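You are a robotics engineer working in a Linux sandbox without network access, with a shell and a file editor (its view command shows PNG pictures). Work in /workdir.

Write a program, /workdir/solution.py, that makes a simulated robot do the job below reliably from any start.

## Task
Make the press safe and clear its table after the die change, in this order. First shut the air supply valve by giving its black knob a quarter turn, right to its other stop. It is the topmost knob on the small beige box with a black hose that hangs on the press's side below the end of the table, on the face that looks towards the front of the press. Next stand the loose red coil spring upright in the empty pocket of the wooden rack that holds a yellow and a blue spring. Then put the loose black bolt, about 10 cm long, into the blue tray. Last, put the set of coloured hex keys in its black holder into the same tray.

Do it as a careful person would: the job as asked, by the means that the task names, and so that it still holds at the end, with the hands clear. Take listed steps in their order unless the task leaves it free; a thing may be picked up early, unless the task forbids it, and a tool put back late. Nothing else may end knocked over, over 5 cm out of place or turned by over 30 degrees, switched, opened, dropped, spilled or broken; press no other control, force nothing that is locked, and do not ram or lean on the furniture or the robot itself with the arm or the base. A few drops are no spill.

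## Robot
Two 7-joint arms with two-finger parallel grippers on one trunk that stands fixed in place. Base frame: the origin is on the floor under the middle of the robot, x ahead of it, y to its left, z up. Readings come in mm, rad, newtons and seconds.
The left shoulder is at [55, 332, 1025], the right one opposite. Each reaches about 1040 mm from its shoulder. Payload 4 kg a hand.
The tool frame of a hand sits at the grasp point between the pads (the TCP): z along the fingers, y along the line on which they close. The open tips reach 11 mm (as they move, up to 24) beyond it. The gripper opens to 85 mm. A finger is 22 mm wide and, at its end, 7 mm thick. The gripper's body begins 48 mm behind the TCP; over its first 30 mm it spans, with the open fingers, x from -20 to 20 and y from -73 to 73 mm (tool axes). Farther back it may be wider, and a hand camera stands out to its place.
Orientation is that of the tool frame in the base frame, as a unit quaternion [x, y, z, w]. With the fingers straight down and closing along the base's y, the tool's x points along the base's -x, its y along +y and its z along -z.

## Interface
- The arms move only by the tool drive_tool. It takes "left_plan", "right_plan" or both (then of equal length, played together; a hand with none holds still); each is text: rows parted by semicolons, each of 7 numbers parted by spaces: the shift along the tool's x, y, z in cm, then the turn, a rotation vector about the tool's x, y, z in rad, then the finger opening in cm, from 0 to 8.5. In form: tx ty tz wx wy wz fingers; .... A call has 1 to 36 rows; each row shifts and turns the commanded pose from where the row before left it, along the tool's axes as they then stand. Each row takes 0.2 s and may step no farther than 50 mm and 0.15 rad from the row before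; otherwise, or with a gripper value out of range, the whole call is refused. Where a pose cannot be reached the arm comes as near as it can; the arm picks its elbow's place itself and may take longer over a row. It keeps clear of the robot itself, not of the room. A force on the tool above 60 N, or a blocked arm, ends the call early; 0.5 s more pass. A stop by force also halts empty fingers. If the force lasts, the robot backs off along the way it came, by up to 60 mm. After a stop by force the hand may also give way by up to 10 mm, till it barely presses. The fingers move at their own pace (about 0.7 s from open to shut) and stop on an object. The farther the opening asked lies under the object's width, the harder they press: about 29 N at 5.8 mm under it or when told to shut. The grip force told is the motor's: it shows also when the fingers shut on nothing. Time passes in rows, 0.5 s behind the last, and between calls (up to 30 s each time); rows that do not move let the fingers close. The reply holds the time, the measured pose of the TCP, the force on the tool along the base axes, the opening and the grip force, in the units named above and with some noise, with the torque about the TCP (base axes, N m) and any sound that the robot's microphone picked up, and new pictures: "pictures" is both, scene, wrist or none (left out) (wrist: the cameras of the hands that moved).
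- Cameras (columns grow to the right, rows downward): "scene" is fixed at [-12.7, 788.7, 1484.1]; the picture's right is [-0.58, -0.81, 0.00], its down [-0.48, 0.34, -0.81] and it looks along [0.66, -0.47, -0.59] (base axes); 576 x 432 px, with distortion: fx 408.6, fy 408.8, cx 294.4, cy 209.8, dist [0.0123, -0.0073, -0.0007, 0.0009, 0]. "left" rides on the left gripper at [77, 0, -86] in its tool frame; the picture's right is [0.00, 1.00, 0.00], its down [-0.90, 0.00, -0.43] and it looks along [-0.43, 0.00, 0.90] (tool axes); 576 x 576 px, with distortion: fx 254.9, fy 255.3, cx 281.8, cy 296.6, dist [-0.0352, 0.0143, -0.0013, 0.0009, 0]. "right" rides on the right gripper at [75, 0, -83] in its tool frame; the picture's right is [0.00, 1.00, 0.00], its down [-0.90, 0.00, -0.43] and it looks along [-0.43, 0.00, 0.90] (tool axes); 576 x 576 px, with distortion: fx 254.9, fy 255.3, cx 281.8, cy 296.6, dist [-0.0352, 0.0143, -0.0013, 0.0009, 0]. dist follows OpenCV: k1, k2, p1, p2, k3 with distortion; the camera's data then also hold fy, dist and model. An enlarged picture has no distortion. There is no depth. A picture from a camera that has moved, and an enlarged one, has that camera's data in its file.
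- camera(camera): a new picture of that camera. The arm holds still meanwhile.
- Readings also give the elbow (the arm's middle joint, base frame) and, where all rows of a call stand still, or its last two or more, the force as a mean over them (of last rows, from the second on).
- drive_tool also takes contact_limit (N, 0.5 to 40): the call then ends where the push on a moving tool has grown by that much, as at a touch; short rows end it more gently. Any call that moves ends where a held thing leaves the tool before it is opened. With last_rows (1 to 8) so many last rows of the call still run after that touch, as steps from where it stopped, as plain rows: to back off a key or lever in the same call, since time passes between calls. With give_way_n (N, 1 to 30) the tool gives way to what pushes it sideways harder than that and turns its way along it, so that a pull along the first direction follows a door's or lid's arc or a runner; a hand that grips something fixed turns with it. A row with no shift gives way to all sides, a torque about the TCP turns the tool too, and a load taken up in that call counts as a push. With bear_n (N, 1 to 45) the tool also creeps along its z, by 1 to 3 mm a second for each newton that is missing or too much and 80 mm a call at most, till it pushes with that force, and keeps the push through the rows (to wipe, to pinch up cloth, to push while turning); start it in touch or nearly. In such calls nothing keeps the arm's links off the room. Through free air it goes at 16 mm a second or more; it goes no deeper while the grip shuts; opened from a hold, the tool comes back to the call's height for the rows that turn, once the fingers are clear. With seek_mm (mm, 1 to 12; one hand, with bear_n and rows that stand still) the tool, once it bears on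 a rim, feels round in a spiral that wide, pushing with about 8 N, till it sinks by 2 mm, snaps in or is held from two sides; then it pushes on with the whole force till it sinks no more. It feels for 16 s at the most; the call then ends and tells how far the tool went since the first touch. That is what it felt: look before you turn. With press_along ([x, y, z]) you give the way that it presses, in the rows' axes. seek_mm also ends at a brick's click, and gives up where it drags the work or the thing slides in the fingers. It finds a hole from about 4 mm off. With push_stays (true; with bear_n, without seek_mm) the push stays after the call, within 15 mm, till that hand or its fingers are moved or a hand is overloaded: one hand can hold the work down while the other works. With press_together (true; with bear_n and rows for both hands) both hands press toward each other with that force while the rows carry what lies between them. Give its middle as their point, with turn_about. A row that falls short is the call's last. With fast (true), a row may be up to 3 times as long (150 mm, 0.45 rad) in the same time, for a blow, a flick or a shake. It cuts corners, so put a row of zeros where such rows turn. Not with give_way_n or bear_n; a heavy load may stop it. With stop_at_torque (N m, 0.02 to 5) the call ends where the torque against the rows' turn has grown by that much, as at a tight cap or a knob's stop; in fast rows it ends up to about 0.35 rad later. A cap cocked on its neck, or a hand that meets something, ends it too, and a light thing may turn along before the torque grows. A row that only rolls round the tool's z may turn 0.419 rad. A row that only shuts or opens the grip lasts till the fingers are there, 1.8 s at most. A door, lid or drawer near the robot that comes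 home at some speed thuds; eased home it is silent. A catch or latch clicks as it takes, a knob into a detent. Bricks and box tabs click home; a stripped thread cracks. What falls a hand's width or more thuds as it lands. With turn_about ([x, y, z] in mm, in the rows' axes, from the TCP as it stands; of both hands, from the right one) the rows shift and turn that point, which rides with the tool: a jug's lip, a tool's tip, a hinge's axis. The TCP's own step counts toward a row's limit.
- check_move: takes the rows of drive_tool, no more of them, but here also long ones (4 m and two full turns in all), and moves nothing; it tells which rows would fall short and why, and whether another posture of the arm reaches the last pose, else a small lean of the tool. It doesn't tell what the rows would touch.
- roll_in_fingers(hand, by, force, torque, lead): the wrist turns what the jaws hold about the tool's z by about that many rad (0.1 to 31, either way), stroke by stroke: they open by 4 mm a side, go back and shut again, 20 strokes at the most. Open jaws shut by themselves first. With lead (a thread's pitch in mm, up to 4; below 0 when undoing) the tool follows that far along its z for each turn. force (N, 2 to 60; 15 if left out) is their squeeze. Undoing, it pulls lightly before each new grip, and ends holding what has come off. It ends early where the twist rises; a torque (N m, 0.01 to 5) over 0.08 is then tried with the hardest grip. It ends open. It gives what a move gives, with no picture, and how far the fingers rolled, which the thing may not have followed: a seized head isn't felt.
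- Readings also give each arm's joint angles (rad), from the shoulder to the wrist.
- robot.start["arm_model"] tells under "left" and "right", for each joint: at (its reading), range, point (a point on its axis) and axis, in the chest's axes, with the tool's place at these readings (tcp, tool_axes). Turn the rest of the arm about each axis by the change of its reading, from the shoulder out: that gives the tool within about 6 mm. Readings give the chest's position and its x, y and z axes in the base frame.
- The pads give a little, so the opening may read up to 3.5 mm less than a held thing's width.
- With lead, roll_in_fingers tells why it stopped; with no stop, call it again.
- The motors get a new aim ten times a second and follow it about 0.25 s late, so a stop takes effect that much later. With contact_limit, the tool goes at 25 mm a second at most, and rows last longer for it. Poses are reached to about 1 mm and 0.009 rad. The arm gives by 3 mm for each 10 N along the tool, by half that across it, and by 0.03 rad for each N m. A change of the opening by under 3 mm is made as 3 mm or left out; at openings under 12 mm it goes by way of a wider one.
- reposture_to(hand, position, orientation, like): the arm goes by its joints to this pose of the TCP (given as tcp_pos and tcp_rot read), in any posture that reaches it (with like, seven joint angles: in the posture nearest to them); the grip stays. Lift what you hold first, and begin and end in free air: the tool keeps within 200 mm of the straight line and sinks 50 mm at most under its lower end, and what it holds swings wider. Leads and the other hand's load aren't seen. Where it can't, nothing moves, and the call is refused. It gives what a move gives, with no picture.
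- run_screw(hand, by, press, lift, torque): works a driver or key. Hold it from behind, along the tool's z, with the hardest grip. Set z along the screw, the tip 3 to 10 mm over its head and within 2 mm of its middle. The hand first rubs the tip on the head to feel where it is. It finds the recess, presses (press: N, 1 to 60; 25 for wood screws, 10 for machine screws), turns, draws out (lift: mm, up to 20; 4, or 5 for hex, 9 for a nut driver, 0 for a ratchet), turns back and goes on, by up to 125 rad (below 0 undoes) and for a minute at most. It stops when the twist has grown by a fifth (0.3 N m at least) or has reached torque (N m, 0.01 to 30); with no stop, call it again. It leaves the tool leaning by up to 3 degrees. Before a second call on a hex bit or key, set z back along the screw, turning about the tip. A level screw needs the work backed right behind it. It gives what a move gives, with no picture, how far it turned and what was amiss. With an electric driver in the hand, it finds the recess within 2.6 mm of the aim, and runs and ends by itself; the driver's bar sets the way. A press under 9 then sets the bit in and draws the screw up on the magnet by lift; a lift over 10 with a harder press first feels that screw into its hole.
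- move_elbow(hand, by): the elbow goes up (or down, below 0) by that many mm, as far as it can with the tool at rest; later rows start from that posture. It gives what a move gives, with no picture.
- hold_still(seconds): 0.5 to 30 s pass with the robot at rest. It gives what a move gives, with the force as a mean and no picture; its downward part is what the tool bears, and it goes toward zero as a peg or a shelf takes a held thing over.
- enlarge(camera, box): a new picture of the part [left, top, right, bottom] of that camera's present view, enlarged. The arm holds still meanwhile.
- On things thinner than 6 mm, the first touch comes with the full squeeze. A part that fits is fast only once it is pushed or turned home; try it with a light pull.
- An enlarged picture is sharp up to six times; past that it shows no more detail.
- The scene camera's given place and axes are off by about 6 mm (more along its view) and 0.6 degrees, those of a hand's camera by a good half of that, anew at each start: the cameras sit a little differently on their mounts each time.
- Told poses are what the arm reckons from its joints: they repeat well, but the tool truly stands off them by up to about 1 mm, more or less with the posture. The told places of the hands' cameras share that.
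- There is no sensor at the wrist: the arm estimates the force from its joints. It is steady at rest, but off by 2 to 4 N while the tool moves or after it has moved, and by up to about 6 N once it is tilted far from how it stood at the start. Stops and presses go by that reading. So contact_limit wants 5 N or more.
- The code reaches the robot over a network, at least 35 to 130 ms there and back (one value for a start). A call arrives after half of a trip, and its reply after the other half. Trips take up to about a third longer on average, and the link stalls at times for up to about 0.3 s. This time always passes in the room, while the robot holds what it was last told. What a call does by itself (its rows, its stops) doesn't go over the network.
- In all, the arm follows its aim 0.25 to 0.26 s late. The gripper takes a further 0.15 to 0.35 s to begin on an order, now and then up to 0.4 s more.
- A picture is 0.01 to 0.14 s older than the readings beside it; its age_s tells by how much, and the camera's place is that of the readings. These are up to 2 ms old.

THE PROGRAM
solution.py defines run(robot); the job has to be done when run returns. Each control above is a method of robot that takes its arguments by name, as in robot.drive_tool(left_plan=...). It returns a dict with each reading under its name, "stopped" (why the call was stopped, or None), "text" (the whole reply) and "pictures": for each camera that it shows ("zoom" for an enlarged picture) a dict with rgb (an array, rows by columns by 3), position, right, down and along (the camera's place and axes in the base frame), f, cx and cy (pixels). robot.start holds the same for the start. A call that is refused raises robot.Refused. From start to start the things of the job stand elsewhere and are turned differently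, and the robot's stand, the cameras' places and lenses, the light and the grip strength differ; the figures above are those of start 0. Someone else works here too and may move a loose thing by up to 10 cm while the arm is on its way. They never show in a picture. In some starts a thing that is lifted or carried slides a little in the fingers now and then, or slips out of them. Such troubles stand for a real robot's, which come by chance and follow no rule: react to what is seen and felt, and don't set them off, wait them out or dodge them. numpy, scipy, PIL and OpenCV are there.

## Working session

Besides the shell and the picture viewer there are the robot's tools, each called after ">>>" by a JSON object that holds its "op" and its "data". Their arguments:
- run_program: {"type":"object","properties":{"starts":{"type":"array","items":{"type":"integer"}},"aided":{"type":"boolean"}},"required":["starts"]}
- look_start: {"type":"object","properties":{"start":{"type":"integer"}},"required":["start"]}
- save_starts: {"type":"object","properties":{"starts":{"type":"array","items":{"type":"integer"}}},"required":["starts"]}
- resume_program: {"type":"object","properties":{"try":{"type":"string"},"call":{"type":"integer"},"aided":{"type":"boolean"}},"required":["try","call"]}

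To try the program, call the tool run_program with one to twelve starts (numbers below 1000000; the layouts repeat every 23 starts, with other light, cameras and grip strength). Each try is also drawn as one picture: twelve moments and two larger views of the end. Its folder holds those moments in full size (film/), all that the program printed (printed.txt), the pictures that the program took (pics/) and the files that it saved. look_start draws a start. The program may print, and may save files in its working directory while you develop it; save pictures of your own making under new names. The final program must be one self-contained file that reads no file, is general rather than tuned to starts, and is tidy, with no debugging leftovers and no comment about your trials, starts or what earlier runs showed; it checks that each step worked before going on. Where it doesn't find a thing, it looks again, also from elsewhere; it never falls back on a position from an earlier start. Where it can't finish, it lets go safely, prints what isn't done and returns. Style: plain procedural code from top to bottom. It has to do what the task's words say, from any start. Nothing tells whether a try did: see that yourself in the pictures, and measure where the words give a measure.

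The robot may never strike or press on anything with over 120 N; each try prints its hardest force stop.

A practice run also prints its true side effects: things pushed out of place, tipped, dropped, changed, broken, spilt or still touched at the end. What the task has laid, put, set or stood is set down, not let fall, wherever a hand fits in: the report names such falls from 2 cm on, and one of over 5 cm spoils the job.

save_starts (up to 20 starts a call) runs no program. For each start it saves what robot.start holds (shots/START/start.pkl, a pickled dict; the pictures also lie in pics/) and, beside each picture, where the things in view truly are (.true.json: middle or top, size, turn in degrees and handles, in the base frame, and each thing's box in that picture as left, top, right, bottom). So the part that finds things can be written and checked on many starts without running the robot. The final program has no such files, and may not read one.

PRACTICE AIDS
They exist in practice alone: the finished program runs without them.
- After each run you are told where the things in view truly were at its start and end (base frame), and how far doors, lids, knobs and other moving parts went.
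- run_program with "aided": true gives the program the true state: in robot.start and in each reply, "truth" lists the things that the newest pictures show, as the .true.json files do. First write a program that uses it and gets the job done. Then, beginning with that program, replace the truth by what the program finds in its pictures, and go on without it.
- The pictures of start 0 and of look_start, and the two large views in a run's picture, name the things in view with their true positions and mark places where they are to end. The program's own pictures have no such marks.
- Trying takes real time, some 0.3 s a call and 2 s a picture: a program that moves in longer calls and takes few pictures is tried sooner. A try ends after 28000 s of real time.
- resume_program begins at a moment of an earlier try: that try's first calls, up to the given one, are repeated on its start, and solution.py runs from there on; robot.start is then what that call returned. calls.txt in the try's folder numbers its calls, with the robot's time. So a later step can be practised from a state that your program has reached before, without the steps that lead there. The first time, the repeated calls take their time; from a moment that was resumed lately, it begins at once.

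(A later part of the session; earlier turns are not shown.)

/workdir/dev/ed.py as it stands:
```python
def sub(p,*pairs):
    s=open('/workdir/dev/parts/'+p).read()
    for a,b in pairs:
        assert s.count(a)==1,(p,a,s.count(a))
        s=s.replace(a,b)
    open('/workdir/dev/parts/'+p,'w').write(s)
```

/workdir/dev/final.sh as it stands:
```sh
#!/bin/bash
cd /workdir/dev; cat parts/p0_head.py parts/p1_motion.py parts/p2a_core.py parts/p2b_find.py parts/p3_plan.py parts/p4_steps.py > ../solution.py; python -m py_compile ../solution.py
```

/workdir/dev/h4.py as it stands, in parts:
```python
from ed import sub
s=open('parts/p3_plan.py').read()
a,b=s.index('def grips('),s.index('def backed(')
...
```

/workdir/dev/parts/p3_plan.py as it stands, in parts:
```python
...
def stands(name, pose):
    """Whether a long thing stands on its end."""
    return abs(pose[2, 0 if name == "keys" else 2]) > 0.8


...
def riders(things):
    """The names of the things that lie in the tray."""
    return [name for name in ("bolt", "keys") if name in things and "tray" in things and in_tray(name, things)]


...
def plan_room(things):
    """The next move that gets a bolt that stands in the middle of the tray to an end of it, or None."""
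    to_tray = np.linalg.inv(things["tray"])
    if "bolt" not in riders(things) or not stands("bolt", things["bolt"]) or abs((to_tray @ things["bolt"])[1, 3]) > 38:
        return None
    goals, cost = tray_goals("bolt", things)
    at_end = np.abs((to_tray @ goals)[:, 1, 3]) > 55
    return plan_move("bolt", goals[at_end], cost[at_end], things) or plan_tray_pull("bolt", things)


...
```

```bash
cd /workdir/dev; cat parts/p4_steps.py
```

```text
# ---------------------------------------------------------------- looking round

def overlook(spot, length):
    """A view of a spot on the table from as steeply above as a hand can get, or None."""
    hands = sorted(HANDS, key=lambda hand: np.linalg.norm(spot - shoulder(hand)))
    for tilt, hand in product(np.radians(np.arange(20, 61, 5)), hands):
        x, y, _ = spot - shoulder(hand)
        pose = make_pose(spot, pointing(np.arctan2(y, x), tilt)) @ shift(-77, 0, 86 - length)
        if stretch(hand, pose) < 700 and balls_gap(pose, hand_balls(85), room_solids())[0] > 50:
            joints = best_posture(hand, [pose, pose], room_solids())
            if joints is not None:
                bring(hand, joints, 85)
                return look(hand)
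    return None


def apart(name, a, b):
    """How far the points of a thing lie apart in two poses, at most."""
    points = thing_balls(name)[:, :3] if name != "rack" else [(-POCKET_PITCH, 0, 0), (POCKET_PITCH, 0, 0)]
    return np.linalg.norm(apply(a, points) - apply(b, points), axis=1).max()


def renew(name, pose):
    """Keep a new pose for a thing; what lies in the tray goes along with the tray."""
    things = state.things
    for rider in riders(things) if name == "tray" else ():
        things[rider] = pose @ np.linalg.inv(things[name]) @ things[rider]
    things[name] = pose
    if name in state.fallen:
        state.fallen[name] = middle(name, pose)
        if pose[2, 2] > 0.99:
            del state.fallen[name]


def doubt(name):
    """Reckon with a thing having fallen over near its last place."""
    if name in ODD_RESTS and name in state.things:
        state.fallen[name] = middle(name, state.things[name])


def sight(name, view):
    """A thing's pose, or None. One that turns up in a new place, cut off by the picture, is looked at once more."""
    known = state.things.get(name)
    seen = locate(name, view, known)
    if seen is None or (known is not None and apart(name, seen, known) <= MOVED):
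        return seen
    _, share = agreement(view, thing_outline(name), seen, 1.5)
    better = overlook(middle(name, seen), 430) if share < 0.9 else None
    again = better and locate(name, better, seen if known is None else known)
    return seen if again is None else again


def take_stock(needed):
    """Look over the table for the loose things, and from other places while a needed or unknown one does not show."""
    things, missing = state.things, ["rack", "tray", "spring", "keys", "bolt"]
    spots = [(apply(state.press, (x, y, TABLE_Z)), length) for x, y, length in VANTAGES]
    spots[1:1] = [(place, 260) for name, place in state.fallen.items() if name in needed]
    for count, (spot, length) in enumerate(spots):
        view = overlook(spot, length)
        for name in list(missing) if view else ():
            if count > 2:
                doubt(name)
            seen = sight(name, view)
            if name in riders(things) and (seen is None or not in_tray(name, {**things, name: seen})):
                seen = things[name]
            if seen is not None:
                missing.remove(name)
                if name not in things or apart(name, seen, things[name]) > MOVED:
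                    renew(name, seen)
        if all(name in things and name not in needed for name in missing):
            return
    if set(missing) & set(needed):
        raise Trouble("could not find the " + " and the ".join(name for name in missing if name in needed))


def survey():
    """Calibrate the hands' cameras and find the press, looking farther to the sides if need be."""
    for hand in HANDS:
        park(hand)
        set_fingers(hand, 85)
    views = calibrate("left") + calibrate("right")
    state.press = find_press(views)
    if state.press is None:
        state.press = find_press([glance(view, (0.2, pan, 0)) for view, pan in zip(views, (0.3, -0.3, 0.3, -0.3))])
    if state.press is None:
        raise Trouble("could not find the press's table")


# ---------------------------------------------------------------- handling

def close_in(plan):
    """Bring the hand near to a thing, looking at it on the way. False if it is not where the plan has it."""
    name, hand, things = plan.name, plan.hand, state.things
    planned = things[name]
    bring(hand, plan.joints, plan.open)
    for back in (HOVER, NEAR):
        drive(hand, [backed(things[name] @ plan.before, back)], step=25)
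        seen = locate(name, look(hand), things[name])
        if seen is None:
            state.tried.append(planned @ plan.before)
        else:
            renew(name, seen)
        if seen is None or apart(name, seen, planned) > MOVED:
            doubt(name)
            drive(hand, [backed(planned @ plan.before, HOVER)], step=25)
            return False
    return True


def holds(plan):
    """Whether the thing is between the fingers; where these do not press, they are shut again first."""
    if state.reading[plan.hand + "_gripper_force"] < 8:
        set_fingers(plan.hand, 0)
    return abs(opening(plan.hand) - plan.shut) < min(12, plan.shut - 1)


def grasp(plan):
    """Go the last bit and shut the fingers. False if something was in the way or they hold nothing."""
    if drive(plan.hand, [state.things[plan.name] @ plan.before], step=10, contact_limit=10):
        return False
    set_fingers(plan.hand, 0)
    return holds(plan)


def lower(hand, place, force=20):
    """Let the tool down on a place until it meets something. Gives how far above the place it stopped.
    Till near the place it pushes with up to a force, which turns back a load that has swung in the fingers."""
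    if not drive(hand, [shift(z=10) @ place], step=10, contact_limit=force):
        drive(hand, [shift(z=-40) @ place], step=2, contact_limit=6)
    return tool_pose(hand)[2, 3] - place[2, 3]


def seen_past_load(plan, anchor):
    """The pose of the rack or the tray that the hand is over, or None."""
    held = thing_solids(plan.name, tool_pose(plan.hand) @ np.linalg.inv(plan.after))
    return locate(anchor, behind(look(plan.hand), held), state.things[anchor])


def set_down(plan, anchor):
    """Lower the held thing on its goal, which goes with the anchor. False, with the hand up, where it won't go."""
    name, hand, things, goal, over = plan.name, plan.hand, state.things, plan.goal, tool_pose(plan.hand)
    if anchor:
        planned, seen = things[anchor], seen_past_load(plan, anchor)
        if seen is None:
            drive(hand, [backed(over, 100)], step=25)
            seen = seen_past_load(plan, anchor)
            drive(hand, [over], step=25)
        if seen is None:
            state.tried.append(goal @ plan.after)
        else:
            renew(anchor, seen)
        if seen is None or apart(anchor, seen, planned) > MOVED:
            return False
        goal = seen @ np.linalg.inv(planned) @ goal
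    nudges, force, short = (NUDGES, 8, 20) if anchor == "rack" else (NUDGES[:1], 20, 30)
    for x, y in nudges:
        place = make_pose(state.press[:3, :3] @ (x, y, 0)) @ goal @ plan.after
        drive(hand, [at_height(place, tool_pose(hand)[2, 3])], step=10)
        if lower(hand, place, force) < short or not holds(plan):
            things[name] = goal
            return True
        drive(hand, [shift(z=8) @ tool_pose(hand)])
    state.tried.append(goal @ plan.after)
    drive(hand, [at_height(tool_pose(hand), plan.height)], step=20)
    return False


def carry(plan):
    """Lift the held thing, take it over to its goal and set it down; failing that, set it down where it was."""
    hand, pick, origin = plan.hand, tool_pose(plan.hand), state.things[plan.name]
    after = {**state.things, plan.name: plan.goal}
    anchor = "rack" if plan.name == "spring" and in_pocket(after) else "tray" if plan.name in riders(after) else None
    stop = (drive(hand, [at_height(pick, plan.height)], step=20)
            or drive(hand, [at_height(plan.goal @ plan.after, plan.height)], step=30))
    if holds(plan) and (stop or not set_down(plan, anchor)) and holds(plan):
        drive(hand, [at_height(pick, plan.height)], step=30)
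        if holds(plan):
            lower(hand, pick)
    if not holds(plan):
        state.things[plan.name] = make_pose((tool_pose(hand) - pick)[:3, 3] * (1, 1, 0)) @ origin


def slide(plan):
    """Draw the held tray over the table bit by bit, tipped back so that its front does not catch in the slots.
    Where it catches all the same, which holds the hand back and prises the fingers apart, it is left a bit short."""
    hand, width = plan.hand, opening(plan.hand)
    reached = tool_pose(hand) @ np.linalg.inv(plan.after)
    way = np.concatenate([[reached], between([reached, plan.goal], 20, 0.1)])
    ahead = unit((plan.goal - reached)[:3, 3] * (1, 1, 0))
    rears = make_pose(way[:, :3, 3] - np.outer(np.abs(ahead @ way[:, :3, :2]) @ (TRAY_SIZE[:2] / 2 - 12), ahead))
    asked, *tools = rears @ twist(TRAY_TIP * np.cross(ahead, (0, 0, 1))) @ np.linalg.inv(rears) @ way @ plan.after
    drive(hand, [asked], swing=0.03)
    for pose, tool in zip(way[1:], tools):
        stop = drive(hand, [tool], step=7, swing=0.03, origin=asked, contact_limit=12)
        asked = tool_pose(hand) if stop else tool
        if stop or np.hypot(*(tool - tool_pose(hand))[:2, 3]) > 4 or opening(hand) > width + 3:
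            state.tried.append(reached @ plan.before)
            break
        reached = pose
    renew("tray", make_pose((*reached[:2, 3], TABLE_Z), turn("z", heading(reached))))
    drive(hand, [state.things["tray"] @ plan.after], step=7, swing=0.03, origin=asked, contact_limit=15)


def drag(plan):
    """Put the fingertips on top of a thing and draw it along."""
    hand, start = plan.hand, state.things[plan.name] @ plan.before
    state.tried.append(start)
    set_fingers(hand, plan.shut)
    if not drive(hand, [shift(z=14) @ start], step=10, contact_limit=10) and abs(lower(hand, start)) < 8:
        goal = at_height(plan.goal @ plan.before, tool_pose(hand)[2, 3])
        drive(hand, [goal], step=4, swing=0.04, bear_n=10, press_along=(-start[2, :3]).tolist())
        state.things[plan.name] = plan.goal


def perform(plan):
    """Carry out a plan, leave the hand clear and see where the thing has got to."""
    name, hand, things = plan.name, plan.hand, state.things
    if name == "tray" and state.tray_home is None:
        state.tray_home = things[name]
    if plan.after is None:
        drag(plan)
    elif grasp(plan):
        (slide if name == "tray" else carry)(plan)
    else:
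        state.tried.append(things[name] @ plan.before)
    if plan.after is not None and state.width[hand] == 0 and opening(hand) > 1:
        set_fingers(hand, opening(hand) + RELEASE)
    drive(hand, [backed(tool_pose(hand), 90)], step=25)
    set_fingers(hand, 85)
    doubt(name)
    seen = locate(name, look(hand), things[name])
    if seen is not None:
        renew(name, seen)
    elif name != "tray":
        del things[name]


def work(needed, done, choose):
    """Make the chosen moves, looking over the table between them, until the step is seen to be done."""
    take_stock(needed)
    state.tried = []
    for attempt in range(ATTEMPTS):
        if done(state.things):
            return
        state.tolerated = EASY + attempt / 2
        plan = choose(state.things)
        if not plan:
            raise Trouble("no hand can reach it")
        before = state.things[plan.name]
        if close_in(plan):
            perform(plan)
        elif state.things[plan.name] is not before:
            continue
        if not (all(name in state.things for name in needed) and done(state.things)):
            take_stock(needed)
    if not done(state.things):
        raise Trouble("too many attempts failed")


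# ---------------------------------------------------------------- the job

def turn_knob(hand, grip):
    """Roll the gripped knob until its stop is felt."""
    for _ in range(4):
        rolled = -heading(np.linalg.inv(grip) @ tool_pose(hand))
        stop = drive(hand, [grip @ spin("z", -min(max(rolled + 0.2, 1.75), 2.0))], swing=0.05, stop_at_torque=0.5)
        rolled = -heading(np.linalg.inv(grip) @ tool_pose(hand))
        if stop and rolled > KNOB_OPEN - KNOB_SHUT:
            return


def shut_valve():
    """Turn the knob to its other stop, and see from its pointer that it stands there."""
    survey()
    take_stock(())
    knob = state.press @ shift(z=KNOB_Z)
    hand, lean, joints = plan_valve(knob)
    bring(hand, joints, 35)
    start, turned = tool_pose(hand), False
    for back in (HOVER, NEAR, 80, NEAR, 100, NEAR, 70, NEAR):
        drive(hand, [knob_grip(knob, KNOB_OPEN, lean) @ shift(z=-back)], 35, step=25)
        seen = find_knob(look(hand), knob)
        if seen is None:
            continue
        knob, angle = seen
        if turned and abs(angle - KNOB_SHUT) < np.radians(5):
            drive(hand, [start], step=25)
            return
        grip = knob_grip(knob, angle, lean)
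        if back == NEAR and not drive(hand, [grip @ shift(z=-25), grip], step=10, contact_limit=10):
            if set_fingers(hand, 11) > 12:
                turn_knob(hand, knob_grip(knob, KNOB_OPEN, lean))
                turned = True
            set_fingers(hand, 35)
        if back == NEAR:
            drive(hand, [tool_pose(hand) @ shift(z=-NEAR)], step=25)
    drive(hand, [start], step=25)
    raise Trouble("the knob was not seen at its other stop")


def rack_spring():
    work(("rack", "spring"), in_pocket, plan_spring)


def put_in_tray(name):
    work(("tray", name), partial(in_tray, name), partial(plan_into_tray, name))


def tray_is_back(things):
    return apart("tray", things["tray"], state.tray_home) < 30


def put_tray_back():
    if state.tray_home is not None:
        work(("tray",), tray_is_back, plan_tray_back)


def let_go():
    """Set down what a hand may still hold, where it is, and open the fingers."""
    for hand in HANDS:
        if state.width[hand] == 0 and opening(hand) > 1:
            drive(hand, [at_height(tool_pose(hand), TABLE_Z + 15)], step=10, contact_limit=8)
        if state.width[hand] < opening(hand) - 1:
            set_fingers(hand, opening(hand) + RELEASE)
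            drive(hand, [tool_pose(hand) @ shift(z=-90)], step=25)


def clear_hands():
    for hand in HANDS:
        park(hand)


def try_step(what, step):
    """Do a step. Where it cannot be done, say so, let go and give False."""
    try:
        step()
    except (Trouble, state.robot.Refused) as trouble:
        print(f"Not done: {what} ({trouble}).")
        let_go()
        return False
    return True


def run(robot):
    begin(robot)
    going = True
    for what, step in (("shutting the air valve", shut_valve),
                       ("standing the red spring in the rack", rack_spring),
                       ("putting the bolt into the tray", partial(put_in_tray, "bolt")),
                       ("putting the hex keys into the tray", partial(put_in_tray, "keys"))):
        if going:
            going = try_step(what, step)
        else:
            print(f"Not done: {what} (it has to wait for the step before).")
    try_step("sliding the tray back to its place", put_tray_back)
    try_step("taking the hands away", clear_hands)
```

```bash
cd /workdir/dev; python - <<'E'
from ed import sub
sub('p3_plan.py',('''    to_tray = np.linalg.inv(things["tray"])
    if "bolt" not in riders(things) or not stands("bolt", things["bolt"]) or abs((to_tray @ things["bolt"])[1, 3]) > 38:
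        return None
''','''    to_tray = np.linalg.inv(things["tray"])
    if "bolt" not in riders(things) or not stands("bolt", things["bolt"]) or abs((to_tray @ things["bolt"])[1, 3]) > 47:
        return None
'''))
E
cat mc3.py; cat m_b.txt | tail -30; cat parts/p0_head.py
```

```text
from mc import *
def trial(seed):
    rng=np.random.default_rng(seed); off.setup(ns,seed%23)
    for h in HANDS: state.reading[h+'_joint angles']=LOOKOUT
    M=shift(*rng.uniform(-4,4,2)); state.press=M@state.press
    th=state.things={k:M@v for k,v in state.things.items()}; th['spring']=pocket(th)
    lie=list(rests('bolt',ODD_RESTS['bolt']))[0].pose
    for _ in range(200):
        p=make_pose(th['bolt'][:3,3]+np.r_[rng.normal(0,30,2),0],turn('z',rng.uniform(0,2*np.pi)))@lie; q=apply(np.linalg.inv(state.press),p[:3,3])
        if balls_gap(p,thing_balls('bolt'),room_solids(('bolt','table')))[0]>3 and 55<q[0] and q[1]<165 and np.abs(q[0]-SLOTS).min()>15: break
    mode=os.environ.get('MODE','')
    if mode:
        for _ in range(500):
            p=th['tray']@shift(rng.uniform(-50,50),rng.uniform(-80,80)*(1 if mode=='lie' else .65),TRAY_FLOOR)@spin('z',rng.uniform(0,6.3))@(lie if mode=='lie' else np.eye(4))
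            if balls_gap(p,thing_balls('bolt'),thing_solids('tray',th['tray'])[:4])[0]>0: break
    th['bolt']=p; log=[]; t0=time.time()
    ok=True
    for done,choose in [(partial(in_tray,n),partial(plan_into_tray,n)) for n in ('bolt','keys')]+[(lambda t:state.tray_home is None or tray_is_back(t),plan_tray_back)]:
      state.tried=[]
      if not ok: break
      pickle.dump((state.press,th,state.tray_home),open(f'/tmp/mc3_{seed}.pkl','wb')) if choose is not plan_tray_back else 0
      for attempt in range(int(os.environ.get('N',7))):
        ok=done(th)
        if ok: log.append('|'); break
        state.tolerated=EASY+attempt/2
        p=choose(th)
        if p and p.name=='tray' and state.tray_home is None: state.tray_home=th['tray']
        if not p: log.append('NONE'); break
        tool=th[p.name]@p.before
        s=f"/s{(p.after@shift(z=finger_tip(16)-12))[2,3]-50:.0f}/h{p.height-900:.0f}" if p.after is not None and p.name=='bolt' else ''
        if p.name=='keys' and p.goal[2,3]>920: s='/TOP'
        log.append(f"{'D' if p.after is None else ''}{p.name}/{p.hand[0]}/c{p.cost:.0f}/t{np.degrees(np.arccos(-tool[2,2])):.0f}{s}")
        state.busy=p.hand
        if p.after is None: state.tried.append(tool)
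        renew(p.name,jitter(p.goal,*((6,6) if p.after is None else (2.5,2)),rng))
    if not ok: pickle.dump((state.press,th,state.tray_home),open(f'/tmp/mc3_{seed}.pkl','wb'))
    print('OK  ' if ok else 'FAIL',seed,seed%23,' '.join(log),f'{time.time()-t0:.0f}s',flush=True)
if __name__=='__main__':
    for seed in (range(int(sys.argv[1]),int(sys.argv[2])) if ',' not in sys.argv[1] else map(int,sys.argv[1].strip(',').split(','))): trial(seed)
OK   0 0 bolt/l/c4/t10/s-8/h144 | keys/l/c8/t55 keys/l/c5/t30 | | 16s
OK   1 1 tray/l/c4/t50 bolt/l/c4/t30/s-9/h145 | Dkeys/r/c5/t48 tray/l/c3/t20 keys/l/c7/t50/TOP | tray/l/c6/t50 | 35s
OK   2 2 tray/l/c4/t50 bolt/r/c5/t35/s-9/h145 | Dkeys/r/c8/t56 keys/r/c6/t50 keys/r/c5/t35 | tray/r/c4/t55 | 24s
OK   3 3 tray/l/c4/t35 bolt/r/c6/t20/s7/h165 | keys/r/c4/t45 keys/r/c5/t15 | tray/r/c4/t50 | 36s
OK   4 4 bolt/r/c5/t16/s-0/h80 tray/r/c3/t50 bolt/r/c6/t25/s7/h165 | keys/r/c5/t40/TOP | tray/r/c4/t50 | 36s
OK   5 5 tray/l/c3/t15 bolt/l/c6/t15/s-0/h155 | Dkeys/l/c5/t44 keys/l/c5/t45/TOP | tray/l/c3/t40 | 20s
OK   6 6 bolt/r/c6/t40/s7/h91 tray/r/c4/t60 bolt/r/c6/t25/s7/h165 | Dkeys/r/c5/t56 keys/r/c6/t40/TOP | tray/r/c5/t60 | 46s
OK   7 7 bolt/l/c5/t25/s-9/h145 | keys/l/c7/t35/TOP | | 4s
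OK   8 8 tray/l/c4/t60 bolt/l/c5/t35/s-1/h155 | Dkeys/r/c6/t60 keys/r/c5/t50 keys/r/c7/t35/TOP | tray/r/c6/t60 | 33s
OK   9 9 tray/l/c4/t50 bolt/r/c6/t35/s-1/h145 | tray/r/c3/t25 keys/r/c6/t25/TOP | tray/l/c6/t55 | 13s
OK   10 10 bolt/l/c5/t30/s-9/h145 | keys/l/c5/t25 | | 5s
OK   11 11 bolt/r/c6/t31/s-1/h81 tray/r/c4/t45 bolt/r/c7/t25/s7/h155 | keys/r/c5/t40 keys/r/c5/t40/TOP | tray/l/c5/t55 | 23s
OK   12 12 bolt/l/c5/t25/s-9/h145 | keys/l/c7/t30/TOP | | 4s
"""Shut the press's air valve, rack the red spring, and put the bolt and the hex keys into the tray.

The hands' cameras find the press and the loose things by fitting their outlines to the pictures. Each step then plans
a move from what is seen, makes it, and looks again, until it is seen to be done. A thing that no hand can take into
the tray in one go is first set down or drawn nearer, or the tray is drawn nearer and slid back at the end.

Lengths are in mm. A pose is a 4 x 4 matrix in the robot's base frame. The press frame has its origin on the floor
under the valve's knob, x along the table away from its end, and y towards the front of the press.
"""
from functools import partial
from itertools import combinations, product
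from types import SimpleNamespace

import cv2
import numpy as np
from scipy import ndimage, optimize
from scipy.spatial.transform import Rotation

# The robot: its links, how far from the shoulder the wrist may go, and the joint angles at which an idle arm waits.
HANDS = ("left", "right")
UPPER_ARM, FOREARM, WRIST_TO_TCP, STRETCH = 420.7, 314.4, 309.5, 729.0
LOOKOUT = np.array([0, -0.35, 0, 1.69, 0, 1.02, 0])
# The face of the fingers' knuckles in the tool frame, and where on it the open fingers have their holes.
KNUCKLE_PLATE, KNUCKLE_HOLES = (19.5, 0, -60), ((24.04, -3.9), (29.67, 2.7))
# The robot's beam, column and mast, as boxes (x0, x1, y0, y1, z0, z1) in the base frame.
TRUNK = ((-220, 165, -465, 465, 660, 740), (-90, 90, -90, 90, 0, 660), (-170, -30, -70, 70, 740, 1700))

# The press, in the press frame: its table with the slots across it, the valve's knob, and boxes to keep clear of.
TABLE_Z, SLOTS, SLOT_WIDTH = 900.0, (225.4, 416.3, 600.0), 26.0
RACK_SPOT = (196.6, -310.0, TABLE_Z)
KNOB_Z, KNOB_RADIUS, BLADE_FRONT = 533.0, 21.0, 32.0
KNOB_OPEN, KNOB_SHUT = np.pi / 4, -np.pi / 4
FURNITURE = {
    "table": (24.5, 2500, -642, 198.7, 750, 900),
    "bed": (62, 2500, -640, 132, 0, 750),
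    "studs": (100, 2500, -640, 200, 660, 750),
    "bracket": (-30, 20, 115, 165, 770, 850),
    "valve box": (-45, 62, -110, 0, 330, 590),
    "transformer": (-430, -60, -680, -130, 0, 710),
    "column": (50, 280, -950, -640, 0, 2500),
    "gusset": (90, 240, -660, -410, 1410, 1610),
    "crown": (90, 2500, -1000, -40, 1605, 3000),
    "slide": (155, 2500, -640, -55, 1475, 1610),
    "switch panel": (-220, 95, -1000, -620, 1190, 1900),
    "clamp": (495, 700, -280, -220, 900, 975),
    "die": (650, 2500, -640, -85, 900, 2500),
    "step block": (401, 459, -114, -66, 900, 935),
    "slot nut": (518, 566, -552, -498, 900, 935),
    "control desk": (130, 600, 800, 960, 0, 730),
    "pedestal": (-750, -380, 380, 850, 0, 390),
    "conveyor": (-3000, -300, -2000, -1000, 0, 900),
}

# The sizes of the things on the table.
RACK_SIZE, POCKET_PITCH, POCKET_FLOOR = np.array([200.0, 82.0, 45.0]), 58.0, 11.5
SPRING_RADIUS, SPRING_LENGTH = 19.5, 90.0
BOLT_RADIUS, BOLT_LENGTH, HEAD_WIDTH, HEAD_HEIGHT = 8.0, 100.0, 42.0, 18.0
KEYS_SIZE = np.array([105.0, 36.0, 28.0])
TRAY_SIZE, TRAY_FLOOR = np.array([160.0, 220.0, 75.0]), 4.0
HEIGHTS = {"spring": SPRING_LENGTH, "bolt": BOLT_LENGTH, "keys": KEYS_SIZE[2],
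           "tray": TRAY_SIZE[2], "rack": RACK_SIZE[2]}
# Ways of resting: tipped about which axis by how many degrees, the height of the middle, how often the thing looks
# the same in a whole turn, and how much that way is favoured. Some of the ways fit only where a slot takes up part
# of the thing. The odd ways are those of a thing that has fallen.
USUAL_RESTS = {"spring": [("y", 0, 45, 360, 0), ("y", 90, 18, 2, 0), ("y", 90, 12, 2, 0.03)],
               "keys": [("y", 0, 14, 1, 0), ("x", 31, 9, 1, -0.01), ("x", -31, 9, 1, -0.01)],
               "bolt": [("y", 0, 50, 4, 0)], "rack": [("y", 0, 22.5, 1, 0)], "tray": [("y", 0, 37.5, 2, 0)]}
ODD_RESTS = {"spring": [("y", 25, 48, 1, -0.1), ("y", 48, 43, 1, -0.1), ("y", 70, 32, 1, -0.1)],
             "bolt": [("y", 99, 15.5, 1, 0), ("y", 90, 8, 1, 0.03), ("y", 65, 17, 1, 0.05)],
             "keys": [("x", 180, 14, 2, 0), ("x", 90, 18, 2, 0), ("x", 146, 9, 1, 0.03)]}

# Seeing: the layers into which a picture is split, and the contrast at which an edge counts half.
LAYERS, FAINT = ("light", "either", "steel", "red", "blue", "warm", "yellow", "rough"), 0.2
# The pitch of the search for a thing, and the lever by which its turn is reckoned.
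SEARCH_STEPS = {"spring": (12, 40), "bolt": (8, 35), "keys": (7, 32), "rack": (18, 70), "tray": (24, 100)}
# The merit from which a match counts, and that from which no better one is sought.
EVIDENCE, CERTAIN = {"spring": 0.3, "bolt": 0.43, "keys": 0.42, "rack": 0.33, "tray": 0.32, "toppled": 0.3}, 0.58
# How far a thing must be off to count as moved, and how far it is likely to get when it falls.
MOVED, SCATTER = 10.0, 130.0
# Spots on the table (x, y in the press frame) to look at one after the other, and from how far.
VANTAGES = ((270, -80, 430), (180, -300, 380), (220, 80, 380), (400, -100, 340), (150, -120, 330), (300, -450, 430))

# Handling: how far back from a grip the hand stops to look, how much it opens to let go, and its opening in a drag.
HOVER, NEAR, RELEASE, SPREAD = 130.0, 50.0, 16.0, 64.0
# How far behind their tips the fingers hold a thing, and how far (rad) the tray is tipped back while it is slid.
PAD, TRAY_TIP = 12.0, 0.06
# The cost up to which a move counts as easy, and the most moves for one step.
EASY, ATTEMPTS = 7.5, 16
# Sideways steps with which the spring is offered to its pocket.
NUDGES = ((0, 0), (3, 3), (-3, -3), (3, -3), (-3, 3), (6, 0), (-6, 0), (0, 6), (0, -6))

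state = SimpleNamespace()


class Trouble(Exception):
    """A step could not be done."""


# ---------------------------------------------------------------- geometry

def make_pose(position=(0, 0, 0), rotation=np.eye(3)):
    position, rotation = np.asarray(position, float), np.asarray(rotation, float)
    pose = np.zeros(np.broadcast_shapes(position.shape[:-1], rotation.shape[:-2]) + (4, 4))
    pose[..., :3, :3], pose[..., :3, 3], pose[..., 3, 3] = rotation, position, 1
    return pose


def twist(vectors):
    """The poses that turn by rotation vectors."""
    vectors = np.asarray(vectors, float)
    return make_pose(rotation=Rotation.from_rotvec(vectors.reshape(-1, 3)).as_matrix().reshape(vectors.shape + (3,)))


def spin(axis, angle):
    """The poses that turn by angles (rad) about the axis x, y or z."""
    return twist(np.multiply.outer(angle, np.eye(3)["xyz".index(axis)]))


def turn(axis, angle):
    return spin(axis, angle)[..., :3, :3]


def shift(x=0.0, y=0.0, z=0.0):
    return make_pose(np.stack(np.broadcast_arrays(x, y, z), -1))


def at_height(pose, height):
    return shift(z=height - pose[2, 3]) @ pose


def apply(pose, points):
    return np.asarray(points, float) @ np.swapaxes(pose[..., :3, :3], -1, -2) + (
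        pose[..., None, :3, 3] if pose.ndim > 2 else pose[:3, 3])


def grid(*axes):
    return [values.ravel() for values in np.meshgrid(*axes, indexing="ij")]


def unit(vector):
    return vector / np.linalg.norm(vector, axis=-1, keepdims=True)


def heading(pose):
    return np.arctan2(pose[..., 1, 0], pose[..., 0, 0])


def wrap(angle, period=2 * np.pi):
    return (angle + period / 2) % period - period / 2


def pointing(azimuth, tilt, roll=0.0):
    """The tool's axes with the fingers tilted from straight down towards an azimuth; unrolled, the camera is on top."""
    return turn("z", azimuth) @ turn("y", np.pi - np.asarray(tilt)) @ turn("z", np.pi + np.asarray(roll))


def between(poses, step, swing):
    """Poses along the straight way through the given ones, the first left out."""
    way = []
    for a, b in zip(poses[:-1], poses[1:]):
        move, rotation = b[:3, 3] - a[:3, 3], Rotation.from_matrix(a[:3, :3].T @ b[:3, :3]).as_rotvec()
        count = max(1, int(np.ceil(max(np.linalg.norm(move) / step, np.linalg.norm(rotation) / swing))))
        share = np.arange(1, count + 1)[:, None] / count
        way.append(make_pose(a[:3, 3] + share * move, a[:3, :3]) @ twist(share * rotation))
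    return np.concatenate(way)


# ---------------------------------------------------------------- shapes and clearance

def box(frame, limits, rounding=0.0):
    """A solid: its pose, its half sizes and the radius of its upright edges."""
    low, high = np.array(limits, float).reshape(3, 2).T
    return frame @ make_pose((low + high) / 2), (high - low) / 2, rounding


def post(frame, radius, z0, z1):
    return box(frame, (-radius, radius, -radius, radius, z0, z1), radius)


def furniture(name):
    return box(state.press, FURNITURE[name])


def thing_solids(name, pose):
    """The solids of a loose thing, whose frame lies at the middle of its underside."""
    if name == "spring":
        return [post(pose, SPRING_RADIUS, 0, SPRING_LENGTH)]
    if name == "bolt":
        h = HEAD_WIDTH / 2
        return [post(pose, BOLT_RADIUS, 0, BOLT_LENGTH), box(pose, (-h, h, -h, h, 0, HEAD_HEIGHT))]
    if name == "keys":
        x, y, z = KEYS_SIZE
        return [box(pose, (-x / 2, x / 2, -y / 2, y / 2, 0, z))]
    if name == "rack":
        x, y, z = RACK_SIZE / (2, 2, 1)
        springs = [pose @ shift(k * POCKET_PITCH, 0, POCKET_FLOOR) for k in (0, 1)]
        return [box(pose, (-x, x, -y, y, 0, z))] + [post(at, SPRING_RADIUS + 2, 0, SPRING_LENGTH) for at in springs]
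    x, y, z = TRAY_SIZE / (2, 2, 1)
    return [box(pose, limits) for limits in (
        (-x, -x + 9, -y, y, 0, z), (x - 9, x, -y, y, 0, z), (-x, x, -y, -y + 9, 0, z), (-x, x, y - 9, y, 0, z),
        (-x, x, -y, y, 0, TRAY_FLOOR))]


def room_solids(without=(), things=None):
    """Everything that a hand has to keep clear of, apart from the named things."""
    solids = [box(np.eye(4), limits) for limits in TRUNK]
    if state.press is not None:
        solids += [furniture(name) for name in FURNITURE if name not in without]
    for name, pose in (state.things if things is None else things).items():
        if name not in without:
            solids += thing_solids(name, pose)
    return solids


def distance(points, solid):
    pose, half, rounding = solid
    x, y, z = np.moveaxis(np.abs((points - pose[:3, 3]) @ pose[:3, :3]) - half, -1, 0)
    x, y = x + rounding, y + rounding
    side = np.hypot(np.maximum(x, 0), np.maximum(y, 0)) + np.minimum(np.maximum(x, y), 0) - rounding
    return np.hypot(np.maximum(side, 0), np.maximum(z, 0)) + np.minimum(np.maximum(side, z), 0)


def clearance(centres, radii, solids, enough=80.0):
    """The least gap between each set of balls and the solids."""
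    gaps = np.full(centres.shape[:-2], enough)
    middle = centres.mean(-2)
    extent = (np.linalg.norm(centres - middle[..., None, :], axis=-1) + radii).max(-1)
    for solid in solids:
        near = distance(middle, solid) - extent < gaps
        gaps[near] = np.minimum(gaps[near], (distance(centres[near], solid) - radii).min(-1))
    return gaps


def finger_tip(width):
    """How far the tips reach beyond the TCP at an opening."""
    return np.sqrt(57.15 ** 2 - (width / 2 - 5.1) ** 2) - 32.2


def hand_balls(width):
    """Balls (x, y, z, radius) in the tool frame that fill the gripper with its camera."""
    inner, tip = width / 2, finger_tip(width)
    knuckle = np.array([np.interp(width, (0, 40, 85), (56, 62, 65)), np.interp(width, (0, 40, 85), (-68, -80, -92))])
    finger = [(x, inner + 3.5, tip - 3.5, 3.5) for x in (-8, 0, 8)]
    finger += [(x, inner + 6.5, tip - z, 6.5) for x in (-5, 5) for z in (13, 23, 33)]
    finger += [(x, inner + 8, tip - 45, 7) for x in (-13, 13)]
    finger += [(x, y, z, 8) for x in (-6, 6) for y, z in np.linspace((inner + 25, tip - 47), knuckle, 5)]
    finger += [(x, y, z, 7) for x in (-13, 13) for y, z in np.linspace((inner + 8, tip - 45), (13, -76), 4)[1:]]
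    finger += [(0, 14, -68, 20), (0, 24, -84, 20)]
    balls = finger + [(x, -y, z, r) for x, y, z, r in finger]
    balls += [(x, y, -112, 14) for x, y in 25 * turn("z", np.arange(10) * np.pi / 5)[:, :2, 0]]
    balls += [(0, 0, z, 41) for z in (-135, -160, -190, -220)]
    balls += [(81, 0, -100, 22), (55, 0, -116, 9), (-44, 0, -97, 17), (-44, 0, -112, 17)]
    balls += [(x, y, -153, 15) for x in (45, 64) for y in (-34, -12, 12, 34)]
    return np.array(balls)


def thing_balls(name):
    """Balls that fill a loose thing, in its own frame."""
    if name == "spring":
        return np.array([(0, 0, z, SPRING_RADIUS) for z in np.linspace(15, SPRING_LENGTH - 15, 5)]
                        + [(x, y, z, 5) for x, y in 14.5 * turn("z", np.arange(8) * np.pi / 4)[:, :2, 0]
                           for z in (5, SPRING_LENGTH - 5)])
    if name == "bolt":
        return np.array([(0, 0, z, BOLT_RADIUS) for z in np.linspace(20, BOLT_LENGTH - 9, 6)]
                        + [(x, y, 9, 9) for x, y in product((-14, 0, 14), repeat=2)])
    if name == "tray":
        x, y = TRAY_SIZE[:2] / 2 - 10
        rim = [(a, b) for a in np.linspace(-x, x, 9) for b in np.linspace(-y, y, 12) if abs(a) == x or abs(b) == y]
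        return np.array([(a, b, z, r) for a, b in rim for z, r in ((25, 5), (65, 10))])
    return np.array([(x, y, z, 8) for x in np.linspace(-46, 46, 8) for y in (-11, 11) for z in (8, 20)])


def middle(name, pose):
    return pose[..., :3, 3] + pose[..., :3, 2] * HEIGHTS[name] / 2


def balls_gap(poses, balls, solids, enough=80.0):
    poses = np.reshape(poses, (-1, 4, 4))
    return clearance(apply(poses, balls[:, :3]), balls[:, 3], solids, enough)
```

```bash
cd /workdir/dev; cat parts/p1_motion.py
```

```text
# ---------------------------------------------------------------- the arms' kinematics

def forward(hand, joints):
    """The tool poses, and the joints' points and axes, for rows of joint angles."""
    model = state.robot.start["arm_model"][hand]
    joints = np.atleast_2d(joints)
    frame = np.broadcast_to(state.chest, (len(joints), 4, 4))
    points, axes = [], []
    for point, axis, change in zip(np.array(model["point"]), unit(np.array(model["axis"])), (joints - model["at"]).T):
        points.append(frame[:, :3, :3] @ point + frame[:, :3, 3])
        axes.append(frame[:, :3, :3] @ axis)
        rotation = Rotation.from_rotvec(change[:, None] * axis).as_matrix()
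        frame = frame @ make_pose(point - rotation @ point, rotation)
    tool = make_pose(model["tcp"], Rotation.from_matrix(np.transpose(model["tool_axes"])).as_matrix())
    return frame @ tool, np.stack(points, 1), np.stack(axes, 1)


def joint_range(hand):
    return np.array(state.robot.start["arm_model"][hand]["range"]).T


def shoulder(hand):
    points = state.robot.start["arm_model"][hand]["point"]
    return apply(state.chest, [points[0][0], points[0][1], points[1][2]])


def stretch(hand, poses):
    """How far the wrist is from the shoulder."""
    return np.linalg.norm(poses[..., :3, 3] - WRIST_TO_TCP * poses[..., :3, 2] - shoulder(hand), axis=-1)


def converge(hand, joints, pose):
    """Move rows of joint angles to a pose by the least change. Gives the angles and what is left of the error."""
    low, high = joint_range(hand)
    for _ in range(12):
        tool, points, axes = forward(hand, joints)
        angle = Rotation.from_matrix(pose[:3, :3] @ np.swapaxes(tool[:, :3, :3], 1, 2)).as_rotvec()
        error = np.hstack([pose[:3, 3] - tool[:, :3, 3], 300 * angle])
        if np.abs(error).max() < 0.3:
            break
        slope = np.concatenate([np.cross(axes, tool[:, None, :3, 3] - points), 300 * axes], 2)
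        damped = np.swapaxes(slope, 1, 2) @ slope + 50 * np.eye(6)
        change = (slope @ np.linalg.solve(damped, error[..., None]))[..., 0]
        joints = np.clip(joints + change / np.maximum(1, np.abs(change).max(1, keepdims=True) / 0.3), low, high)
    return joints, np.linalg.norm(error, axis=1)


def postures(hand, pose):
    """Joint angles that reach a pose, for several swings of the elbow and both bends of the wrist."""
    reach = pose[:3, 3] - WRIST_TO_TCP * pose[:3, 2] - shoulder(hand)
    length, side = np.linalg.norm(reach), 1 if hand == "left" else -1
    if not 260 < length < UPPER_ARM + FOREARM - 2:
        return np.zeros((0, 7))
    along = reach / length
    across = unit(np.cross(along, (0, 0, 1)))
    bend = np.arccos((UPPER_ARM ** 2 + length ** 2 - FOREARM ** 2) / (2 * UPPER_ARM * length))
    found = []
    for swing in (0, -0.35, 0.35, -0.7, 0.7):
        outward = np.cos(swing) * np.cross(across, along) + np.sin(swing) * across
        upper = np.cos(bend) * along + np.sin(bend) * outward
        fore = unit(reach - UPPER_ARM * upper)
        hinge = unit(np.cross(upper, fore))
        a = np.column_stack([np.cross(hinge, upper), hinge, upper])
        b = np.column_stack([np.cross(hinge, fore), hinge, fore]).T @ pose[:3, :3] * (-1, -1, 1)
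        for lean, flip in product((1, -1), repeat=2):
            angles = [[np.arctan2(s * m[1, 2], s * m[0, 2]), s * np.arccos(np.clip(m[2, 2], -1, 1)),
                       np.arctan2(s * m[2, 1], -s * m[2, 0])] for m, s in ((a, lean), (b, flip))]
            found.append(np.r_[angles[0], np.arccos(upper @ fore), angles[1]] * (-side, 1, side, 1, side, 1, side))
    low, high = joint_range(hand)
    found = np.array([q for q in found if np.all((q > low) & (q < high)) and abs(q[0]) < 2.2]).reshape(-1, 7)
    if not len(found):
        return found
    found, error = converge(hand, found, pose)
    return found[error < 1]


def follow(hand, joints, poses):
    """The joint angles on the straight way through the poses for each first posture, and the worst miss of each."""
    tracks, misses = [np.atleast_2d(joints)], 0
    for pose in between(poses, 40, 0.15):
        joints, error = converge(hand, tracks[-1], pose)
        tracks.append(joints)
        misses = np.maximum(misses, error)
    return np.stack(tracks, 1), misses


def arm_balls(points):
    """The centres and radii of balls that fill the links, given the joints' points."""
    upper = np.linspace(points[:, 1], points[:, 3], 7, axis=1)[:, 2:]
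    fore = np.linspace(points[:, 3], points[:, 5], 6, axis=1)[:, 1:]
    wrist = (0.7 * points[:, 5] + 0.3 * points[:, 6])[:, None]
    return np.concatenate([upper, fore, wrist], 1), np.array([55, 55, 55, 58, 66, 58, 50, 50, 50, 56, 48.0])


def other_hand(hand):
    return HANDS[1 - HANDS.index(hand)]


def other_arm(hand):
    """The solids of the other arm as it stands."""
    other = other_hand(hand)
    tool, points, _ = forward(other, joints_of(other))
    centres, radii = arm_balls(points)
    solids = [post(make_pose(centre), radius, -radius, radius) for centre, radius in zip(centres[0], radii)]
    return solids + [box(tool[0], (-60, 100, -76, 76, -260, 25)), post(make_pose(shoulder(other)), 65, -290, 65)]


def arm_gap(hand, joints, solids, balls=None):
    """The least gap to the solids for rows of joint angles: of the links, and of balls that ride with the tool."""
    tool, points, _ = forward(hand, joints)
    gaps = clearance(*arm_balls(points), solids)
    return gaps if balls is None else np.minimum(gaps, balls_gap(tool, balls, solids))


def best_posture(hand, poses, solids, joints=None):
    """A posture for the first pose from which the arm can follow them all with its links clear, or None."""
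    joints = postures(hand, poses[0]) if joints is None else np.atleast_2d(joints)
    if not len(joints):
        return None
    tracks, misses = follow(hand, joints, poses)
    low, high = joint_range(hand)
    spare = np.minimum(tracks - low, high - tracks).min((1, 2))
    gaps = arm_gap(hand, tracks.reshape(-1, 7), solids).reshape(len(joints), -1).min(1)
    cost = (0.3 * np.linalg.norm(joints - joints_of(hand), axis=1) + np.abs(np.diff(tracks, axis=1)).max(2).sum(1)
            + 0.5 * np.abs(joints[:, 2]) - 6 * np.minimum(spare, 0.3) - gaps / 25)
    cost[(misses > 2) | (gaps < 12) | (spare < 0.03)] = np.inf
    return joints[np.argmin(cost)] if np.isfinite(cost.min()) else None


def route(hand, goal, solids, balls):
    """Joint angles that lead from the present posture to the goal, bent round the solids, or None."""
    start, (low, high) = joints_of(hand), joint_range(hand)
    wanted = min(45, arm_gap(hand, [start, goal], solids, balls).min() - 3)
    best, shares = np.linspace(start, goal, 4), np.linspace(0, 1, 9)[1:, None]
    for spread in (0, 0.2, 0.5, 0.4, 0.3, 0.2, 0.6, 0.4, 0.3, 0.2, 0.1, 0.8, 0.5, 0.3, 0.2, 0.1):
        trials = np.repeat(best[None], 40 if spread else 1, 0)
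        bends = state.random.normal(size=(len(trials) - 1, 1, 7))
        bends = bends + 0.6 * state.random.normal(size=(len(trials) - 1, 2, 7))
        trials[1:, 1:3] = np.clip(trials[1:, 1:3] + spread * bends, low + 0.05, high - 0.05)
        steps = np.diff(trials, axis=1)
        samples = trials[:, :-1, None] + shares * steps[:, :, None]
        gaps = arm_gap(hand, samples.reshape(-1, 7), solids, balls).reshape(len(trials), -1)
        lack = np.maximum(wanted - gaps, 0)
        choice = np.argmin(lack.sum(1) + 10 * np.linalg.norm(steps, axis=2).sum(1))
        best = trials[choice]
        if not lack[choice].any():
            break
    if lack[choice].max() > wanted / 2 and lack[choice].max() > 2:
        return None
    return best if spread else best[[0, -1]]


# ---------------------------------------------------------------- moving

def call(control, **arguments):
    """Use a control of the robot and keep its readings."""
    reply = getattr(state.robot, control)(**arguments)
    state.reading.update({key: value for key, value in reply.items() if key.startswith(HANDS)})
    return reply


def tool_pose(hand):
    return make_pose(state.reading[hand + "_tcp_pos"], Rotation.from_quat(state.reading[hand + "_tcp_rot"]).as_matrix())


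def joints_of(hand):
    return np.array(state.reading[hand + "_joint angles"], float)


def opening(hand):
    return state.reading[hand + "_width"]


def drive(hand, poses, width=None, step=40.0, swing=0.12, origin=None, **options):
    """Move the tool straight through the poses, by so much a row. Gives the reason for an early stop, or None.
    The origin is the pose last asked for, where a load may have kept the tool from getting there."""
    if width is not None:
        state.width[hand] = float(np.clip(width, 0, 85))
    origin = tool_pose(hand) if origin is None else origin
    way = np.concatenate([[origin], between([origin, *poses], step, swing)])
    moves = np.linalg.inv(way[:-1]) @ way[1:]
    rows = np.column_stack([moves[:, :3, 3] / 10, Rotation.from_matrix(moves[:, :3, :3]).as_rotvec(),
                            np.full(len(moves), state.width[hand] / 10)])
    for first in range(0, len(rows), 36):
        plan = "; ".join(" ".join(f"{value:.4f}" for value in row) for row in rows[first:first + 36])
        reply = call("drive_tool", **{hand + "_plan": plan}, **options)
        if reply["stopped"]:
            return reply["stopped"]
    return None


def set_fingers(hand, width):
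    """Open or shut the fingers where the hand stands. Gives the opening that they come to."""
    drive(hand, [tool_pose(hand)], width)
    return opening(hand)


def travel(hand, goal, balls=None):
    """Take the arm through free air to a posture."""
    balls = hand_balls(opening(hand)) if balls is None else balls
    for _ in range(4):
        way = route(hand, goal, room_solids() + other_arm(hand), balls)
        if way is None:
            continue
        hops = [q for a, b in zip(way[:-1], way[1:])
                for q in np.linspace(a, b, 2 + int(np.abs((b - a) * (1.5, 1.5, 1, 1, 1, 1, 0.5)).max() / 0.9))[1:]]
        try:
            for joints, pose in zip(hops, forward(hand, hops)[0]):
                if call("reposture_to", hand=hand, position=pose[:3, 3].tolist(), like=joints.tolist(),
                        orientation=Rotation.from_matrix(pose[:3, :3]).as_quat().tolist())["stopped"]:
                    raise Trouble(f"the {hand} arm was stopped on its way")
            return
        except state.robot.Refused:
            continue
    raise Trouble(f"the {hand} arm found no clear way")


def park(hand):
    if np.abs(joints_of(hand) - LOOKOUT).max() > 0.1:
        travel(hand, LOOKOUT)


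def bring(hand, joints, width):
    """Park the other hand, set this one's fingers and take it to a posture."""
    park(other_hand(hand))
    state.busy = hand
    if abs(opening(hand) - width) > 2:
        set_fingers(hand, width)
    travel(hand, joints)


def begin(robot):
    """Set up what the program keeps track of."""
    start = robot.start
    state.robot, state.random = robot, np.random.default_rng(0)
    state.reading = {key: value for key, value in start.items() if key.startswith(HANDS)}
    state.chest = make_pose(start["chest position"], np.transpose(start["chest axes"]))
    state.width = {hand: min(opening(hand), 85.0) for hand in HANDS}
    state.mount = {hand: np.eye(4) for hand in HANDS}
    state.busy = None         # the hand that is at work
    state.press = None        # the press frame
    state.things = {}         # the poses of the things on the table
    state.fallen = {}         # where things were let go or lost, till they are seen upright again
    state.tray_home = None    # the tray's pose before it was drawn nearer
    state.tried = []          # tool poses that are better not used again in this step
    state.tolerated = EASY    # the cost up to which a move is made without an easier way being sought
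```

```bash
cd /workdir/dev; ./final.sh; awk 'length>120' ../solution.py | wc -l; wc -l ../solution.py; grep -n "dbg\|debug\|truth\|open(" ../solution.py; cat mc2.py | head -50; (MODE=up timeout 100 python mc3.py 123, ) 2>&1 | tail -3
```

```text
0
1642 ../solution.py
from mc import *
def settle(n,p):
    if n!='keys': return p
    q=np.linalg.inv(state.press)@footing(n,p); d=q[0,3]-np.array(SLOTS); k=np.argmin(np.abs(d))
    if abs(d[k])<13 and abs(q[0,0])<0.2:
        yaw=np.sign(q[1,0])*np.pi/2; s=np.random.default_rng(int(abs(q[1,3])*100)).choice((-1,1))
        return state.press@shift(SLOTS[k],q[1,3],TABLE_Z+9)@spin('z',yaw)@spin('x',s*np.radians(31))@shift(z=-14)
    return p
def level(n,p): return footing(n,p)@plain_rest(n,p) if n=='keys' and p[2,2]<.99 else p
def push(n,th,rng):
    for _ in range(80):
        a=rng.uniform(0,2*np.pi); r=rng.uniform(30,100)
        p=jitter(shift(r*np.cos(a),r*np.sin(a))@level(n,th[n]),0,8,rng); q=apply(np.linalg.inv(state.press),p[:3,3]); m=100 if n=='tray' else 45
        if balls_gap(p,thing_balls(n),room_solids((n,'table',*(riders(th) if n=='tray' else ()))))[0]>8 and q[0]>24+m and q[1]<198-m:
            p=settle(n,p); renew(n,p); return f"<{n}{r*np.cos(a):+.0f}{r*np.sin(a):+.0f}{'S' if p[2,2]<.99 else ''}>"
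    return '<>'
def trial(seed,target):
    rng=np.random.default_rng(seed); off.setup(ns,seed%23)
    for h in HANDS: state.reading[h+'_joint angles']=LOOKOUT
    M=shift(*rng.uniform(-4,4,2)); state.press=M@state.press
    th=state.things={k:M@v for k,v in state.things.items()}
    log=[]; ok=True; t0=time.time(); wait=0 if target!='keys' else int(rng.random()<.25)
    steps=[(in_pocket,plan_spring)]+[(partial(in_tray,n),partial(plan_into_tray,n)) for n in ('bolt','keys')]+[(lambda t:state.tray_home is None or tray_is_back(t),plan_tray_back)]
    if target=='spring': steps=steps[:1]
    else: th['spring']=pocket(th); steps=steps[1:2] if target=='bolt' else steps[1:]
    if target!='tray' and wait==0: log.append(push(target,th,rng)); wait=-1
    for done,choose in steps:
        state.tried=[]
        for attempt in range(10):
            if done(th): break
            state.tolerated=EASY+attempt/2
            p=choose(th)
            if not p: log.append('NONE'); break
            if p.name==target:
                wait-=1
                if wait==-1: log.append(push(target,th,rng)); continue
            tool=th[p.name]@p.before
            log.append(f"{'D' if p.after is None else ''}{p.name}/{p.hand[0]}/c{p.cost:.0f}/t{np.degrees(np.arccos(-tool[2,2])):.0f}"+('!' if tool[2,0]<0 else ''))
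            if p.name=='tray' and state.tray_home is None: state.tray_home=th['tray']
            state.busy=p.hand
            if p.after is None: state.tried.append(tool)
            g=level(p.name,p.goal); g=at_height(g,TABLE_Z) if p.after is None and p.name=='keys' else g
            renew(p.name,settle(p.name,jitter(g,*((6,6) if p.after is None else (3.5,10) if p.name=='bolt' else (2.5,1)),rng)) if g[2,3]<902 else g)
        if not done(th):
            ok=False; pickle.dump((state.press,th,state.tray_home),open(f'mc_fail_{seed}.pkl','wb')); break
        log.append('|')
    print('OK  ' if ok else 'FAIL',seed,seed%23,' '.join(log),f'{time.time()-t0:.0f}s',flush=True)
if __name__=='__main__':
    for seed in (range(int(sys.argv[2]),int(sys.argv[3])) if ',' not in sys.argv[2] else map(int,sys.argv[2].strip(',').split(','))): trial(seed,sys.argv[1])
OK   123 8 | bolt/l/c7/t55/s30/h181 Dkeys/r/c6/t60 keys/r/c6/t50 tray/r/c5/t60 keys/r/c6/t35 | tray/r/c6/t60 | 30s
```

```bash
cd /workdir/dev; cp -r parts parts_v10; cp ../solution.py final_v5.py; (timeout 540 python mc2.py keys 9000 9046 > m_k1.txt 2>&1 &) ; timeout 250 python mc2.py bolt 9100 9146 > m_a.txt 2>&1; timeout 200 python mc2.py spring 9200 9246 > m_s.txt 2>&1; sleep 60; for f in m_k1.txt m_a.txt m_s.txt; do echo $f $(grep -c ^OK $f) $(grep -vc ^OK $f); grep -v ^OK $f; done
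```

```text
m_k1.txt 9 0
m_a.txt 46 0
m_s.txt 46 0
```

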